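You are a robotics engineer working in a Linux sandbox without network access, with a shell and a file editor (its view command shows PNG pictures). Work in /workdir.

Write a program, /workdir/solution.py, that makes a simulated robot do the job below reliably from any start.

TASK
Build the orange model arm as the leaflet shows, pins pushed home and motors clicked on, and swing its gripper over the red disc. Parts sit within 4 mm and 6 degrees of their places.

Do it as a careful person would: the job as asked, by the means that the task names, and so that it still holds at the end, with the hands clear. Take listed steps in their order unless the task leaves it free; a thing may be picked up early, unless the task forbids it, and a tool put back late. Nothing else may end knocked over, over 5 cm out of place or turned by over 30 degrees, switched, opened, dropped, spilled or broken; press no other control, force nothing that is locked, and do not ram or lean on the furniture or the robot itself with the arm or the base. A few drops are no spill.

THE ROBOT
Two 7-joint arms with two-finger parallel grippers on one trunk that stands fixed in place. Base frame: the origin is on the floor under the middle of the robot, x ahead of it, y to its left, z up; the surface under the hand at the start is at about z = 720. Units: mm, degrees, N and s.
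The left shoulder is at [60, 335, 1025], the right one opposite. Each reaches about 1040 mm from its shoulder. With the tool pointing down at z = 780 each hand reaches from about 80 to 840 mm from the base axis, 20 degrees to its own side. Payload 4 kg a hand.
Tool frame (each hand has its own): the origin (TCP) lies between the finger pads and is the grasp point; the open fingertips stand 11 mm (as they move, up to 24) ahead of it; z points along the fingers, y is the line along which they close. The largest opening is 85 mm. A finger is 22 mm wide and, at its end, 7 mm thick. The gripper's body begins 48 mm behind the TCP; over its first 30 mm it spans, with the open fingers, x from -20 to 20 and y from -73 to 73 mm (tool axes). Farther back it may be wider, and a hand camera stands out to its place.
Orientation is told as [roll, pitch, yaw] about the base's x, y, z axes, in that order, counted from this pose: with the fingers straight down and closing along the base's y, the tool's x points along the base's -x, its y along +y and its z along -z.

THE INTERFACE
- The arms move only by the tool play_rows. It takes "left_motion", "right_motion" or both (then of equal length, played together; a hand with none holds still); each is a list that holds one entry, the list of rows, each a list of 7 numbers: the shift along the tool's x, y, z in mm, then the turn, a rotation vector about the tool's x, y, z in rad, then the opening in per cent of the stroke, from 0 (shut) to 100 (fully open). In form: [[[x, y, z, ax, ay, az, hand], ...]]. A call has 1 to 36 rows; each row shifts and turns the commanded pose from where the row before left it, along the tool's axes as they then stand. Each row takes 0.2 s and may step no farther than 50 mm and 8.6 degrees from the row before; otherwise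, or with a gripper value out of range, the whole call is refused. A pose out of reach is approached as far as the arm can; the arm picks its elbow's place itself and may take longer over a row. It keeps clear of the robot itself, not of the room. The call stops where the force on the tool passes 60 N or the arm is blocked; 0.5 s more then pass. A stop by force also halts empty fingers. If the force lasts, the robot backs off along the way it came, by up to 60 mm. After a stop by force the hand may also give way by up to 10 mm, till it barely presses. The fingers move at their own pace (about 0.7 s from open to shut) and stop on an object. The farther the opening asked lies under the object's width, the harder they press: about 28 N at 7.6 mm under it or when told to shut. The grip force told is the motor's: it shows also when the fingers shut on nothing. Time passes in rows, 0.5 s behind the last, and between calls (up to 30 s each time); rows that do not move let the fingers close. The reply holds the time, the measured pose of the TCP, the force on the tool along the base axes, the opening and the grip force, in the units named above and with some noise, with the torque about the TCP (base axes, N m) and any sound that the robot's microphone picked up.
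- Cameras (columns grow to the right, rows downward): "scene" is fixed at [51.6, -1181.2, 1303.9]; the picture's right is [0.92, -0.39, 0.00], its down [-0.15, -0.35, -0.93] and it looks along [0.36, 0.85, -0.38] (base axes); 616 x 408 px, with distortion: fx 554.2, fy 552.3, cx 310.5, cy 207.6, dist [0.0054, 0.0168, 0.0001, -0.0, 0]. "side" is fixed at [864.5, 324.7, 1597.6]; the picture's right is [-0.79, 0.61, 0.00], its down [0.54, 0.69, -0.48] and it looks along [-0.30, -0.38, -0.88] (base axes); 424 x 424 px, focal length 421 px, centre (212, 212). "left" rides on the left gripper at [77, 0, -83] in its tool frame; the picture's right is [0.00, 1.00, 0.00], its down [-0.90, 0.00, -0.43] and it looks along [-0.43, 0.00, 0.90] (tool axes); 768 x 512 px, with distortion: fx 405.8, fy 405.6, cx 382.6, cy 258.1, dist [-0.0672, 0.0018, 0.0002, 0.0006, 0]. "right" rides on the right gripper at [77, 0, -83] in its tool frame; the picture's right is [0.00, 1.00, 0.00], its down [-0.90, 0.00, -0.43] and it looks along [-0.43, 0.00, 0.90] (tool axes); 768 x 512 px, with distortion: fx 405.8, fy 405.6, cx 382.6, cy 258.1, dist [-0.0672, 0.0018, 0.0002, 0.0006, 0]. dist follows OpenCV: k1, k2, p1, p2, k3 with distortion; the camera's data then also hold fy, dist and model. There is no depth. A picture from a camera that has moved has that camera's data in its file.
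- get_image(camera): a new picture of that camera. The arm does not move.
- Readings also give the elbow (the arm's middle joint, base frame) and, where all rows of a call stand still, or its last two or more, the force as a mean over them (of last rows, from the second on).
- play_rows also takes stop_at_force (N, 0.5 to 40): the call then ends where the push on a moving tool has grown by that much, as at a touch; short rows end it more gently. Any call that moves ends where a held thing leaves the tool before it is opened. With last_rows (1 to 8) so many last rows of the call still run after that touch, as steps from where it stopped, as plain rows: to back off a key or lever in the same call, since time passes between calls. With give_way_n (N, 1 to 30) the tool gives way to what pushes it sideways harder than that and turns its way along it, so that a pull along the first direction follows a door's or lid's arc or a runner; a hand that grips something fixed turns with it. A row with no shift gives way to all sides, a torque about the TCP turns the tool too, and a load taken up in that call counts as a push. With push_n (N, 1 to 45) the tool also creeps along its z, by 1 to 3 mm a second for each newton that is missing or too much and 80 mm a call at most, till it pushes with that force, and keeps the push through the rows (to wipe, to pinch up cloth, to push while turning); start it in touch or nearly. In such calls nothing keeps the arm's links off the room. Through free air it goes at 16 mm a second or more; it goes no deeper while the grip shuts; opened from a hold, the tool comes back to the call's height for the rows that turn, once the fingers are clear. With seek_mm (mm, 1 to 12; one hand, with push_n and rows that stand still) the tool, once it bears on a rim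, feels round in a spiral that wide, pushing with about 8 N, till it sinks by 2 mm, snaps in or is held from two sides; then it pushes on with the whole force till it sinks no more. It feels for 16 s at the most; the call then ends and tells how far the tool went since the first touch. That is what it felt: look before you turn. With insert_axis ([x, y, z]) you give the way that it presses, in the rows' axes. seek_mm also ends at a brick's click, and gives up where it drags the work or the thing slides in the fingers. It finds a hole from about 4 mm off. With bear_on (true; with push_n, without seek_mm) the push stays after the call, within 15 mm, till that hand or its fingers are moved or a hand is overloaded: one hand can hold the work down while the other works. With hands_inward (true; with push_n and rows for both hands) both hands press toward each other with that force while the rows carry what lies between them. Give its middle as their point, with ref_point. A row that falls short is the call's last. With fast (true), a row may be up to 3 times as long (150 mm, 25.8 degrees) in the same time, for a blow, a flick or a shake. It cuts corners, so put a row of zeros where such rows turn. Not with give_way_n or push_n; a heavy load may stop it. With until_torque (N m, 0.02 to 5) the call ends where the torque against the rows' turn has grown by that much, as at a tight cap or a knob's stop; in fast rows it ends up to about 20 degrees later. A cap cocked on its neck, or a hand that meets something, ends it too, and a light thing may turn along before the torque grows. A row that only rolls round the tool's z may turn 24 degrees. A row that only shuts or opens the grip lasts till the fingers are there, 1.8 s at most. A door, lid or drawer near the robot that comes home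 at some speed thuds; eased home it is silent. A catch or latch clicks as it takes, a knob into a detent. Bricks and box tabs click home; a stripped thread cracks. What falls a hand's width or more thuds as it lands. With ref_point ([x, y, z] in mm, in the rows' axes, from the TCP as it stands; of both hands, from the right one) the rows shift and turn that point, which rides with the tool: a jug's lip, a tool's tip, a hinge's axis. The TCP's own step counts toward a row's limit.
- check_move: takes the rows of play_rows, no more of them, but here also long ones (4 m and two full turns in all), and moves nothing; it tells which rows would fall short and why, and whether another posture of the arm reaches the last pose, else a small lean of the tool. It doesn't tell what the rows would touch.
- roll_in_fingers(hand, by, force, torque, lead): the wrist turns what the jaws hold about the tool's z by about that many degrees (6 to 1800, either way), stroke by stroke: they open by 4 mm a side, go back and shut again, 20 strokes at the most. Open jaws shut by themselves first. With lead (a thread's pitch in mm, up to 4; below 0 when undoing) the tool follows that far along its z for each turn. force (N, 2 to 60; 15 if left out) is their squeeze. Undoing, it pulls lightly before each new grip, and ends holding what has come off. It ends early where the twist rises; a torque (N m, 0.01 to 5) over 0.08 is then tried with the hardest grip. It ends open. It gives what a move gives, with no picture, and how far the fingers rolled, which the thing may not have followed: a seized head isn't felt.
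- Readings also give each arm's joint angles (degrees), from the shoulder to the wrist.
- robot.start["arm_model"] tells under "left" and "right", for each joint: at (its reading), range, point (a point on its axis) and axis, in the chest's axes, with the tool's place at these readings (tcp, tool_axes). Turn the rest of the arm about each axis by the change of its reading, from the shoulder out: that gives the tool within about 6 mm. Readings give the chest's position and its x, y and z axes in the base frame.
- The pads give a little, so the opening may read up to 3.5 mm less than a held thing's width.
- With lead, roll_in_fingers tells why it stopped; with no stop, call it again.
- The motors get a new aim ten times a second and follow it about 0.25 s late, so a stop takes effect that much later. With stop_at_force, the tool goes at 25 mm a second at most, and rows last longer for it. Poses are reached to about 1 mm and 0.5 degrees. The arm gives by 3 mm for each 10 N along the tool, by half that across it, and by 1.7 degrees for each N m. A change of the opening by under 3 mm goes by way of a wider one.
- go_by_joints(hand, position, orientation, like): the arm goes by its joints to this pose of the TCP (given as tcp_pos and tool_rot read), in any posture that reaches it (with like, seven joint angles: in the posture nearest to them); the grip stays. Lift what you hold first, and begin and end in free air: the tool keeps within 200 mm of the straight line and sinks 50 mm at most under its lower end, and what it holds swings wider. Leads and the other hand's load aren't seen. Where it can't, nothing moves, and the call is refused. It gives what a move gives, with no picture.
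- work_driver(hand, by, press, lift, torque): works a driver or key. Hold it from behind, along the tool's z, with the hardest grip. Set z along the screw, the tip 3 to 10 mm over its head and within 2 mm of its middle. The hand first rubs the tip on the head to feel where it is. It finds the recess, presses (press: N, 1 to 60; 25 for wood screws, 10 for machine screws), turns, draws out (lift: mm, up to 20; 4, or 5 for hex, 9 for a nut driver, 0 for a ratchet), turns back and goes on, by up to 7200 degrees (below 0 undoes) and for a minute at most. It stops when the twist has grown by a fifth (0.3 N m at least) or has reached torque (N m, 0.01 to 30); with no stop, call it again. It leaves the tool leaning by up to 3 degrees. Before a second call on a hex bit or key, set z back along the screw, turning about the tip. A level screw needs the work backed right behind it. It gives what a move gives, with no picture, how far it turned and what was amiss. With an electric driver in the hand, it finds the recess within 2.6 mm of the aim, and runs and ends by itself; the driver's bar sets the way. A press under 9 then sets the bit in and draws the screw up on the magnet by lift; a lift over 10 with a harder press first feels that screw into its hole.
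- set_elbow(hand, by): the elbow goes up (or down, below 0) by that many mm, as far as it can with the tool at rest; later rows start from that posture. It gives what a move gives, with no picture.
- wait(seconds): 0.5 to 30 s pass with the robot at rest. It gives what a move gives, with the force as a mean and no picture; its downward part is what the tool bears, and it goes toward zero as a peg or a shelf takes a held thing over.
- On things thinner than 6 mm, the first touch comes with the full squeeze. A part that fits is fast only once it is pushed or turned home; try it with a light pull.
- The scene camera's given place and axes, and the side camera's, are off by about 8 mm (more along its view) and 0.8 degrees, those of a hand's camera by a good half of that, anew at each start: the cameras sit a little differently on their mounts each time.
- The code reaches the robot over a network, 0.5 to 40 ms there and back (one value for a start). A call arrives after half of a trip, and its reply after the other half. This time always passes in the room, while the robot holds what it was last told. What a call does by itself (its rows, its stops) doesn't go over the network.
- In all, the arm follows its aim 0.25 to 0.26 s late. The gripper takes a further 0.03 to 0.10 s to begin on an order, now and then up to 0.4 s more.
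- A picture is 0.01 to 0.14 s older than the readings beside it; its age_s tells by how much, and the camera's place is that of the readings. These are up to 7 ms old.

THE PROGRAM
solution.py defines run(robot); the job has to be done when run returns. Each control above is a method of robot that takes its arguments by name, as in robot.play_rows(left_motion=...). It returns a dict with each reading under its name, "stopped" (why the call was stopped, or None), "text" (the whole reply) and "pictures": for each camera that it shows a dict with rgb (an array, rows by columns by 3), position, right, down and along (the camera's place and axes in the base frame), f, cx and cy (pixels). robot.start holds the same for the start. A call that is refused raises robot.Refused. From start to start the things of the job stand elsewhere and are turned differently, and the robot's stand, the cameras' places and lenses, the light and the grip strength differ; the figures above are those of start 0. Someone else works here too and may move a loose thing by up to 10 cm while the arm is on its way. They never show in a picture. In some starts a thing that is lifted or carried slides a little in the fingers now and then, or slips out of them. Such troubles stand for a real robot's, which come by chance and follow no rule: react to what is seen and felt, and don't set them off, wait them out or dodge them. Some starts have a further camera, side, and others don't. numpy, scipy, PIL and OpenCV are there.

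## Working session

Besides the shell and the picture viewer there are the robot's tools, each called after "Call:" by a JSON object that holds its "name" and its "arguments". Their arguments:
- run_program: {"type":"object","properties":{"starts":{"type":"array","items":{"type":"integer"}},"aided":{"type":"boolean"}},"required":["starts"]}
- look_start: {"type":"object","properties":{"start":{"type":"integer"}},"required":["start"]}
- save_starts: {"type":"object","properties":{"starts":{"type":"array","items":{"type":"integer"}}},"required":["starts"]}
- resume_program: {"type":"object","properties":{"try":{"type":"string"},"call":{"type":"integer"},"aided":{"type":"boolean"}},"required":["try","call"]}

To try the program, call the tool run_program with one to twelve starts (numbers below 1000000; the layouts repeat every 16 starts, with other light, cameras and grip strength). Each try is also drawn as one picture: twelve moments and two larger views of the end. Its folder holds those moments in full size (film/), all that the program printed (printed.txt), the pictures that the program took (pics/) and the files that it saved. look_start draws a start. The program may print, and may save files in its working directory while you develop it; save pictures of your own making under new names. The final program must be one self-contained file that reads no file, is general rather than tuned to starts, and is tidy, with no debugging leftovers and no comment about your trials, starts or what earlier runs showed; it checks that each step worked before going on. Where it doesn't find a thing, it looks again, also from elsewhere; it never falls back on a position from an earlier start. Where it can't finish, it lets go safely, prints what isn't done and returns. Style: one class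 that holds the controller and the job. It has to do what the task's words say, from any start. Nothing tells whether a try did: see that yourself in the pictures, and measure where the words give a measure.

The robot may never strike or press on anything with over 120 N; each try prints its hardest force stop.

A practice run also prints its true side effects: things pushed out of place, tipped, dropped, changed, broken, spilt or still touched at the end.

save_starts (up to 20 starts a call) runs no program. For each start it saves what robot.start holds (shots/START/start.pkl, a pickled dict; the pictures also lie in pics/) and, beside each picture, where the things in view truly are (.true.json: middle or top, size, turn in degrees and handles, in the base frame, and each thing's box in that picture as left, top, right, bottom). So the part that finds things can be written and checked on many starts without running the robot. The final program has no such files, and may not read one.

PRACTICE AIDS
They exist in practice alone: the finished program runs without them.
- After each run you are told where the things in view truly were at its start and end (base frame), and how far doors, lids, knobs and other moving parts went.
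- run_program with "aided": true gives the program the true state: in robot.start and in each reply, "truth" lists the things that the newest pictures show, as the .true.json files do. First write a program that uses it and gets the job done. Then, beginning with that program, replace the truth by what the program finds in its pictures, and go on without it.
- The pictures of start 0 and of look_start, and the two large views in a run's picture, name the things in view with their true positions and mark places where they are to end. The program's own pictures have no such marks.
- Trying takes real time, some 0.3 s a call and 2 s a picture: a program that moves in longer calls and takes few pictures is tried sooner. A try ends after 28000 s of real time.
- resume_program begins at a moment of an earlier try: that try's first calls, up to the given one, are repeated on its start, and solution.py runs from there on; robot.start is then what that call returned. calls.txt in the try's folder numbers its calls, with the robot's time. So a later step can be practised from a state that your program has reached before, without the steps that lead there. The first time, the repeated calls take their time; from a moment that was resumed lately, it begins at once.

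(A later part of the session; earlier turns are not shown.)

View /workdir/v/a.png

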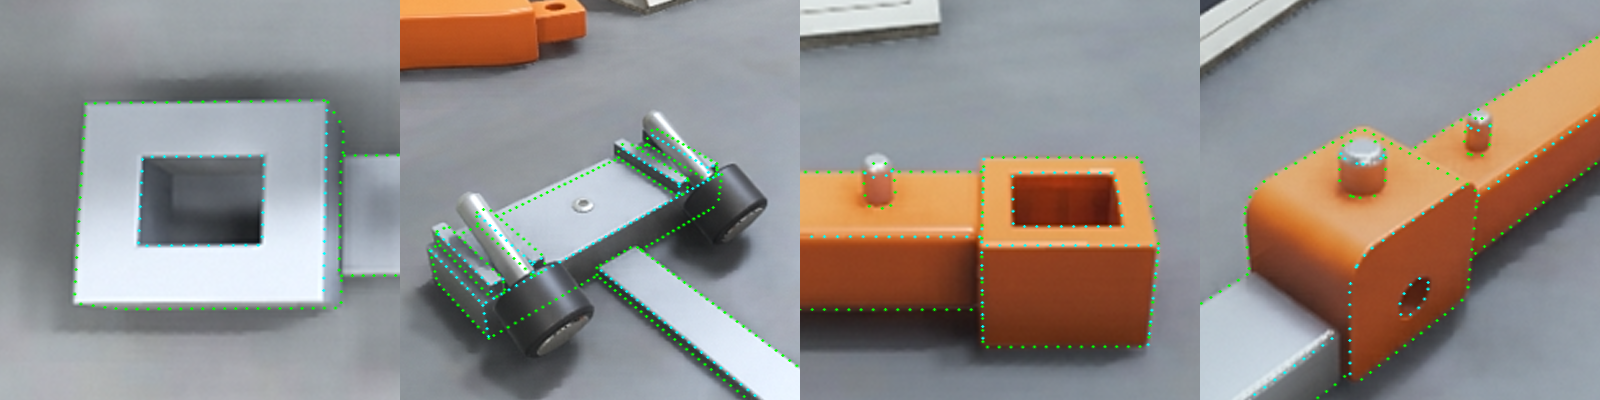

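```bash
cd /workdir && ls -la . src dev runs && cat src/a_geometry.py
```

```text
.:
total 60
drwxr-xr-x  9 agent agent  4096 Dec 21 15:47 .
drwxr-xr-x 22 root  root   4096 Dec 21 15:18 ..
drwxr-xr-x  2 agent agent  4096 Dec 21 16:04 dev
drwxr-xr-x  2 agent agent  4096 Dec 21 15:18 pics
drwxr-xr-x  8 agent agent  4096 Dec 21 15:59 runs
drwxr-xr-x 18 agent agent  4096 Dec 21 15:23 shots
-rw-r--r--  1 agent agent 17691 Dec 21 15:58 solution.py
drwxr-xr-x  2 agent agent  4096 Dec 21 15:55 src
drwxr-xr-x  3 agent agent  4096 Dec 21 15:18 start0
drwxr-xr-x  2 agent agent  4096 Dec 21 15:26 v

dev:
total 6112
drwxr-xr-x 2 agent agent    4096 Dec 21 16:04 .
drwxr-xr-x 9 agent agent    4096 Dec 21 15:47 ..
-rw-r--r-- 1 agent agent     653 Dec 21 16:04 cal.pkl
-rw-r--r-- 1 agent agent    1288 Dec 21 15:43 cam.py
-rw-r--r-- 1 agent agent    2134 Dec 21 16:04 dims.json
-rw-r--r-- 1 agent agent    4240 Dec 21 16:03 fitlib.py
-rw-r--r-- 1 agent agent 2815675 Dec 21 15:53 items.pkl
-rw-r--r-- 1 agent agent 3340597 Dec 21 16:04 items2.pkl
-rw-r--r-- 1 agent agent     108 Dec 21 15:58 last.sh
-rw-r--r-- 1 agent agent    2069 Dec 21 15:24 lib0.py
-rw-r--r-- 1 agent agent    4716 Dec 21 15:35 lib1.py
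-rw-r--r-- 1 agent agent    5184 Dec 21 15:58 lib2.py
-rw-r--r-- 1 agent agent    5096 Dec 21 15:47 models.py
-rw-r--r-- 1 agent agent     506 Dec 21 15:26 mont.py
-rw-r--r-- 1 agent agent    2314 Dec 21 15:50 poses.pkl
-rw-r--r-- 1 agent agent     606 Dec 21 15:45 t1.py
-rw-r--r-- 1 agent agent     948 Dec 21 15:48 t2.py
-rw-r--r-- 1 agent agent    2091 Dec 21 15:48 t3.py
-rw-r--r-- 1 agent agent    1947 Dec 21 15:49 t4.py
-rw-r--r-- 1 agent agent    1825 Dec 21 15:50 t5.py
-rw-r--r-- 1 agent agent    1154 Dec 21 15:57 t6.py
-rw-r--r-- 1 agent agent    2093 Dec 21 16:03 t7.py

runs:
total 32
drwxr-xr-x 8 agent agent 4096 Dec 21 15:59 .
drwxr-xr-x 9 agent agent 4096 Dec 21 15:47 ..
drwxr-xr-x 4 agent agent 4096 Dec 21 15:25 002_start0
drwxr-xr-x 4 agent agent 4096 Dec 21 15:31 003_start0
drwxr-xr-x 4 agent agent 4096 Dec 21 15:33 004_start0
drwxr-xr-x 4 agent agent 4096 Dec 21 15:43 005_start0
drwxr-xr-x 4 agent agent 4096 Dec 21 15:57 006_start0
drwxr-xr-x 4 agent agent 4096 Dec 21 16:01 007_start0

src:
total 28
drwxr-xr-x 2 agent agent 4096 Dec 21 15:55 .
drwxr-xr-x 9 agent agent 4096 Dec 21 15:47 ..
-rw-r--r-- 1 agent agent 7849 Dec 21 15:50 a_geometry.py
-rw-r--r-- 1 agent agent 3434 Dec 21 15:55 b_arm.py
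-rw-r--r-- 1 agent agent 5219 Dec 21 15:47 c_vision.py
import itertools
from types import SimpleNamespace

import cv2
import numpy as np
from scipy.spatial import ConvexHull
from scipy.spatial.transform import Rotation

X, Y, Z = np.eye(3)


# ---------------------------------------------------------------- rigid poses (4 x 4, mm)

def unit(v):
    v = np.asarray(v, float)
    return v / np.maximum(np.linalg.norm(v, axis=-1, keepdims=True), 1e-12)


def pose(place=(0, 0, 0), axes=None):
    T = np.eye(4)
    T[:3, 3] = place
    if axes is not None:
        T[:3, :3] = axes
    return T


def shift(x=0.0, y=0.0, z=0.0):
    return pose((x, y, z))


def turn(axis, degrees):
    return pose(axes=Rotation.from_rotvec(unit(axis) * np.radians(degrees)).as_matrix())


def inverse(T):
    return pose(-T[:3, :3].T @ T[:3, 3], T[:3, :3].T)


def apply(T, points):
    return np.asarray(points, float) @ T[:3, :3].T + T[:3, 3]


def from_step(step):
    """The pose of a shift (mm) and a rotation vector (rad)."""
    return pose(step[:3], Rotation.from_rotvec(step[3:6]).as_matrix())


def to_step(T):
    return np.r_[T[:3, 3], Rotation.from_matrix(T[:3, :3]).as_rotvec()]


def apart(A, B):
    """Distance (mm) and angle (degrees) between two poses."""
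    step = to_step(inverse(A) @ B)
    return np.linalg.norm(step[:3]), np.degrees(np.linalg.norm(step[3:]))


def angle(a, b):
    return np.degrees(np.arccos(np.clip(unit(a) @ unit(b), -1, 1)))


def aligned(a, b):
    """The least rotation that takes direction a to direction b."""
    axis = np.cross(a, b)
    if np.linalg.norm(axis) < 1e-9:
        axis = np.cross(a, X if abs(unit(a)[0]) < 0.9 else Y)
    return turn(axis, angle(a, b))


def heading(v):
    return np.degrees(np.arctan2(v[1], v[0]))


# ---------------------------------------------------------------- shapes made of convex solids

def solid(points, paint, creased=True):
    """A convex solid: its face planes and its edges with the normals on either side."""
    points = np.asarray(points, float)
    hull = ConvexHull(points)
    normals = hull.equations[:, :3]
    face, corner = np.nonzero(hull.neighbors > np.arange(len(normals))[:, None])
    other = hull.neighbors[face, corner]
    bend = np.sum(normals[face] * normals[other], 1)
    keep = (bend < 0.99999) & (creased | (bend > 0.5))
    face, corner, other, bend = face[keep], corner[keep], other[keep], bend[keep]
    ends = [points[hull.simplices[face, (corner + k) % 3]] for k in (1, 2)]
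    crease = np.select([bend < 0.5, bend < 0.75], [1.0, 0.25]) * creased
    planes = hull.equations[np.unique(hull.equations.round(4), axis=0, return_index=True)[1]]
    middle = (points.min(0) + points.max(0)) / 2
    return SimpleNamespace(planes=planes, points=points[hull.vertices], faces=points[hull.simplices], paint=paint,
                           middle=middle, radius=np.linalg.norm(points - middle, axis=1).max(),
                           edges=np.stack(ends + [normals[face], normals[other]], 1), crease=crease)


def block(xs, ys, zs, paint, bevel=0.0):
    corners = np.array(list(itertools.product(xs, ys, zs)), float)
    if bevel:
        out = np.sign(corners - corners.mean(0))
        ball = unit([v for v in itertools.product((0, 1), repeat=3) if any(v)])
        corners = (corners[:, None] + bevel * out[:, None] * (ball - 1)).reshape(-1, 3)
    return solid(corners, paint)


def circle(radius, z=0.0, at=(0, 0)):
    a = np.linspace(0, 2 * np.pi, 32 if radius > 13 else 20 if radius > 4.5 else 12, endpoint=False)
    radius = radius * 2 / (1 + np.cos(a[1] / 2))
    return np.c_[at[0] + radius * np.cos(a), at[1] + radius * np.sin(a), np.full(len(a), float(z))]


def drum(radius, zs, paint, top=0.0, foot=0.0, at=(0, 0)):
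    """An upright cylinder whose upper and lower rims may be rounded."""
    rim = circle(radius)
    rings = []
    for z, bevel, way in ((zs[0], foot, 1), (zs[1], top, -1)):
        for a in np.radians([0, 45, 90] if bevel else [0]):
            rings.append(rim * (1 - bevel * (1 - np.cos(a)) / radius) + (*at, z + way * bevel * (1 - np.sin(a))))
    return solid(np.vstack(rings), paint)


def slab(profile, ys, paint):
    """A profile in x and z, drawn out along y."""
    return solid([(x, y, z) for x, z in profile for y in ys], paint)


def arched(xs, zs, top, foot=0.0):
    """A rectangular profile with rounded upper and lower corners."""
    return [(x - sx * r * (1 - np.cos(a)), z - sz * r * (1 - np.sin(a)))
            for x, sx in zip(xs, (-1, 1)) for z, sz, r in zip(zs, (-1, 1), (foot, top))
            for a in np.linspace(0, np.pi / 2, 5 if r else 1)]


def mark(loop, normal):
    """A closed line on a face: the rim of a hole, a screw head, a change of colour."""
    loop = np.asarray(loop, float)
    normals = np.tile(normal, (len(loop), 1))
    return np.stack([loop, np.roll(loop, -1, 0), normals, normals], 1)


def window(xs, ys, z, way=1):
    return mark([(xs[0], ys[0], z), (xs[1], ys[0], z), (xs[1], ys[1], z), (xs[0], ys[1], z)], way * Z)


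def bore(radius, x, z, half_width):
    """Both rims of a hole along y."""
    return np.vstack([mark(circle(radius, y, (x, z))[:, [0, 2, 1]], np.sign(y) * Y)
                      for y in (-half_width, half_width)])


def shape(solids, marks=()):
    edges = [s.edges for s in solids] + list(marks)
    owner = np.concatenate([np.full(len(e), k if k < len(solids) else -1) for k, e in enumerate(edges)])
    crease = np.concatenate([s.crease for s in solids] + [np.ones(len(m)) for m in marks])
    points = np.vstack([s.points for s in solids])
    middle = (points.min(0) + points.max(0)) / 2
    return SimpleNamespace(solids=solids, edges=np.vstack(edges), owner=owner, crease=crease, points=points,
                           middle=middle, radius=np.linalg.norm(points - middle, axis=1).max())


def hidden(form, points, eye, owner=None, margin=-0.1):
    """Which points the shape, grown by the margin, hides from the eye."""
    covered = np.zeros(len(points), bool)
    rays = eye - points
    lengths = np.linalg.norm(rays, axis=1)
    rays = rays / lengths[:, None]
    for k, s in enumerate(form.solids):
        offset = s.middle - points
        along = np.clip(np.sum(offset * rays, 1), 0, lengths)
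        near = ~covered & (np.sum((offset - along[:, None] * rays) ** 2, 1) < (s.radius + 2 * abs(margin)) ** 2)
        if owner is not None:
            near &= owner != k
        if near.any():
            height = points[near] @ s.planes[:, :3].T + s.planes[:, 3] - margin
            slope = rays[near] @ s.planes[:, :3].T + 1e-9
            t = -height / slope
            enter = np.maximum(np.where(slope < 0, t, -np.inf).max(1), 0)
            covered[near] = enter < np.minimum(np.where(slope > 0, t, np.inf).min(1), lengths[near])
    return covered


def outline(form, eye, spacing):
    """Evenly spaced points on the edges of a shape that are seen from the eye."""
    a, b, n1, n2 = form.edges.transpose(1, 0, 2)
    sight = eye - (a + b) / 2
    front1, front2 = np.sum(n1 * sight, 1) > 0, np.sum(n2 * sight, 1) > 0
    rim = front1 != front2
    sight = unit(sight)
    grazing = np.clip(np.minimum(np.sum(n1 * sight, 1), np.sum(n2 * sight, 1)) * 5 - 0.5, 0, 1)
    weight = np.where(rim, 1.0, form.crease * grazing)
    seen = np.nonzero(weight > 0)[0]
    lengths = np.linalg.norm(np.cross(b[seen] - a[seen], sight[seen]), axis=1) + 1e-9
    ends = np.cumsum(lengths)
    stations = np.arange(spacing / 2, ends[-1], spacing)
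    k = np.searchsorted(ends, stations)
    edge = seen[k]
    points = b[edge] + ((ends[k] - stations) / lengths[k])[:, None] * (a[edge] - b[edge])
    shown = ~hidden(form, points, eye, form.owner[edge])
    edge = edge[shown]
    return SimpleNamespace(points=points[shown], along=unit(b[edge] - a[edge]), outward=n1[edge] + n2[edge],
                           rim=rim[edge], weight=weight[edge], owner=form.owner[edge])
```

```bash
cd /workdir && cat src/b_arm.py src/c_vision.py
```

```text
# ---------------------------------------------------------------- the robot's arms

DOWN = np.diag([-1.0, 1.0, -1.0])
SIDE = {"left": 1, "right": -1}
CAMERA = pose((77, 0, -83), np.array([Y, unit((-0.903, 0, -0.43)), unit((-0.43, 0, 0.903))]).T)
SWIVELS = np.radians(np.arange(-30, 76, 7.5))


def from_angles(place, angles):
    return pose(place, Rotation.from_euler("xyz", angles, degrees=True).as_matrix() @ DOWN)


def to_angles(T):
    return Rotation.from_matrix(T[:3, :3] @ DOWN).as_euler("xyz", degrees=True)


def measure_arm(start, hand):
    """Shoulder, link lengths and joint ranges of an arm."""
    model = start["arm_model"][hand]
    point = np.array(model["point"])
    return SimpleNamespace(side=SIDE[hand], limits=np.array(model["range"]),
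                           shoulder=np.array(start["chest position"]) + point[1] @ np.array(start["chest axes"]),
                           upper=np.linalg.norm(point[3] - point[1]), fore=np.linalg.norm(point[5] - point[3]),
                           hand=np.linalg.norm(model["tcp"] - point[5]))


def postures(arm, poses):
    """For each tool pose and each swivel of the elbow: joint angles, elbow, and degrees left to the nearest limit."""
    poses = np.reshape(poses, (-1, 1, 4, 4))
    mirror = np.array([1, arm.side, 1])
    tool_x, tool_z = poses[..., :3, 0] * mirror, poses[..., :3, 2] * mirror
    wrist = (poses[..., :3, 3] - arm.shoulder) * mirror - arm.hand * tool_z
    span = np.linalg.norm(wrist, axis=-1, keepdims=True)
    ahead = wrist / span
    out = unit(np.cross(Z, ahead))
    along = np.minimum((span ** 2 + arm.upper ** 2 - arm.fore ** 2) / (2 * span), arm.upper - 1e-3)
    elbow = along * ahead + np.sqrt(np.maximum(arm.upper ** 2 - along ** 2, 0)) * (
        np.cos(SWIVELS)[:, None] * np.cross(ahead, out) + np.sin(SWIVELS)[:, None] * out)
    link, across, angles = Z, Y, []
    for following in (unit(elbow), unit(wrist - elbow), tool_z):
        hinge = unit(np.cross(link, following))
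        angles.append(np.arctan2(np.sum(np.cross(across, hinge) * link, -1), np.sum(across * hinge, -1)))
        angles.append(np.arccos(np.clip(np.sum(link * following, -1), -1, 1)))
        link, across = following, hinge
    hinge = np.cross(tool_x, tool_z)
    angles.append(np.arctan2(np.sum(np.cross(across, hinge) * link, -1), np.sum(across * hinge, -1)))
    joints = np.degrees(np.stack(angles, -1)) * (-1, 1, 1, 1, 1, 1, 1)
    room = np.minimum(joints - arm.limits[:, 0], arm.limits[:, 1] - joints).min(-1)
    room = np.minimum(room, (arm.upper + arm.fore - 6 - span[..., 0]) / 2)
    room = np.minimum(room, np.minimum(joints[..., 5], joints[..., 1] + 8) - 6)
    return SimpleNamespace(joints=joints, elbow=elbow * mirror + arm.shoulder, room=room)


def between(A, B, count, long_way=False):
    """Poses from A (left out) to B: the tool's axis tips the short way while the tool rolls about it."""
    tip = to_step(aligned(A[:3, 2], B[:3, 2]))
    roll = to_step(inverse(from_step(tip) @ pose(axes=A[:3, :3])) @ pose(axes=B[:3, :3]))[5]
    roll -= 2 * np.pi * np.sign(roll) * long_way
    parts = np.arange(1, count + 1)[:, None] / count
    poses = np.tile(np.eye(4), (count, 1, 1))
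    poses[:, :3, :3] = (Rotation.from_rotvec(parts * tip[3:]).as_matrix() @ A[:3, :3]
                        @ Rotation.from_rotvec(parts * roll * Z).as_matrix())
    poses[:, :3, 3] = A[:3, 3] + parts * (B[:3, 3] - A[:3, 3])
    return poses


# ---------------------------------------------------------------- pictures

def make_view(picture):
    """A picture with its lens and the camera pose that came with it."""
    axes = np.array([picture["right"], picture["down"], picture["along"]], float).T
    rgb = np.asarray(picture["rgb"], np.float32)
    camera = pose(picture["position"], Rotation.from_matrix(axes).as_matrix())
    return SimpleNamespace(image=cv2.GaussianBlur(rgb, (0, 0), 0.6), told=camera, camera=camera, screens=[],
                           focal=np.array([picture["f"], picture.get("fy", picture["f"])], float),
                           centre=np.array([picture["cx"], picture["cy"]], float),
                           dist=np.array(picture.get("dist", np.zeros(5)), float))


def pixels(view, points):
    """Where points given in the camera's axes fall in the picture; far outside if they are out of view."""
    depth = np.maximum(points[..., 2], 1.0)
    x, y = points[..., 0] / depth, points[..., 1] / depth
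    k1, k2, p1, p2, k3 = view.dist
    r2 = x * x + y * y
    scale = np.where(r2 < 2.2, 1 + r2 * (k1 + r2 * (k2 + r2 * k3)), 2.0)
    bent = np.stack([x * scale + 2 * p1 * x * y + p2 * (r2 + 2 * x * x),
                     y * scale + p1 * (r2 + 2 * y * y) + 2 * p2 * x * y], -1)
    return np.where(points[..., 2:] > 20, np.clip(bent * view.focal + view.centre, -2e4, 2e4), -2e4)


def inside(view, uv, border=3):
    height, width = view.image.shape[:2]
    return np.all((uv >= border) & (uv <= (width - 1 - border, height - 1 - border)), -1)


def sample(image, uv):
    flat = np.asarray(uv, np.float32).reshape(-1, 2)
    count = len(flat)
    flat = np.pad(flat, ((0, 256 - count % 256), (0, 0))).reshape(-1, 256, 2)
    values = cv2.remap(image, flat, None, cv2.INTER_LINEAR, borderMode=cv2.BORDER_REPLICATE)
    return values.reshape(-1, *image.shape[2:])[:count].reshape(uv.shape[:-1] + image.shape[2:])


def trace(view, form, T, others=(), spacing=4.0):
    """The visible edge points of a shape at pose T, with their pixels and outward normals in the picture."""
    C = inverse(view.camera) @ T
    eye = inverse(C)[:3, 3]
    distance = np.linalg.norm(eye - form.middle)
    line = outline(form, eye, max(spacing * distance / view.focal[0], form.radius / 50))
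    uv = pixels(view, apply(C, line.points))
    keep = inside(view, uv)
    for other, place, margin in list(view.screens) + [(f, P, 0.0) for f, P in others]:
        if keep.any():
            D = inverse(place) @ T
            keep[keep] = ~hidden(other, apply(D, line.points[keep]), apply(D, eye), margin=margin or -0.1)
    line = SimpleNamespace(**{name: value[keep] for name, value in vars(line).items()})
    line.uv, line.local, line.C = uv[keep], apply(C, line.points), C
    along = unit(pixels(view, apply(C, line.points + 0.2 * line.along)) - line.uv)
    normal = np.c_[-along[:, 1], along[:, 0]]
    outward = np.sum((pixels(view, apply(C, line.points + 0.2 * line.outward)) - line.uv) * normal, 1)
    line.normal = normal * np.where(outward < 0, -1, 1)[:, None]
    return line


def find_edges(view, line, reach):
    """For each edge point, the offset (pixels) and strength of the likeliest edge across it."""
    offsets = np.arange(-reach - 1.5, reach + 1.6, 0.5)
    along = line.normal[:, ::-1] * (1, -1)
    across = line.uv[:, None] + offsets[:, None] * line.normal[:, None]
    profile = sum(sample(view.image, across + k * along[:, None]) for k in (-1.2, 0, 1.2)) / 3
    slope = np.sqrt(np.mean((profile[:, 2:] - profile[:, :-2]) ** 2, 2))
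    before, here, after = slope[:, :-2], slope[:, 1:-1], slope[:, 2:]
    offsets = offsets[2:-2]
    merit = ((here >= before) & (here > after)) * here / (here + 12) * np.exp(-0.7 * (offsets / reach) ** 2)
    rows, best = np.arange(len(merit)), merit.argmax(1)
    before, here, after = before[rows, best], here[rows, best], after[rows, best]
    found = merit[rows, best] > 0
    fine = np.clip(0.25 * (after - before) / np.maximum(2 * here - before - after, 1e-6), -0.5, 0.5)
    return offsets[best] + fine * found, here * found


def edge_equations(view, line, reach):
    """Offsets of the edges, their weights, and their slopes by the shape's pose and by the camera's."""
    offset, strength = find_edges(view, line, reach)
    x, y, z = line.local.T
    nx, ny = (line.normal * view.focal).T
    push = np.c_[nx, ny, -(nx * x + ny * y) / z] / z[:, None]
    own = push @ line.C[:3, :3]
    return SimpleNamespace(offset=offset, strength=strength, weight=line.weight * np.clip((strength - 1.5) / 6, 0, 1),
                           by_shape=np.c_[own, np.cross(line.points, own)],
                           by_camera=-np.c_[push, np.cross(line.local, push)])


def robust_step(slopes, offset, weight, information, pull, scale):
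    """One step of a least-squares fit that ignores stray edges. Returns it with its information matrix."""
    step = np.zeros(len(information))
    for _ in range(5):
        w = weight / (1 + ((offset - slopes @ step) / scale) ** 2) ** 2 / (0.6 + scale) ** 2
        normal = slopes.T @ (w[:, None] * slopes) + information
        step = np.linalg.solve(normal, slopes.T @ (w * offset) + information @ pull)
    return step, normal
```

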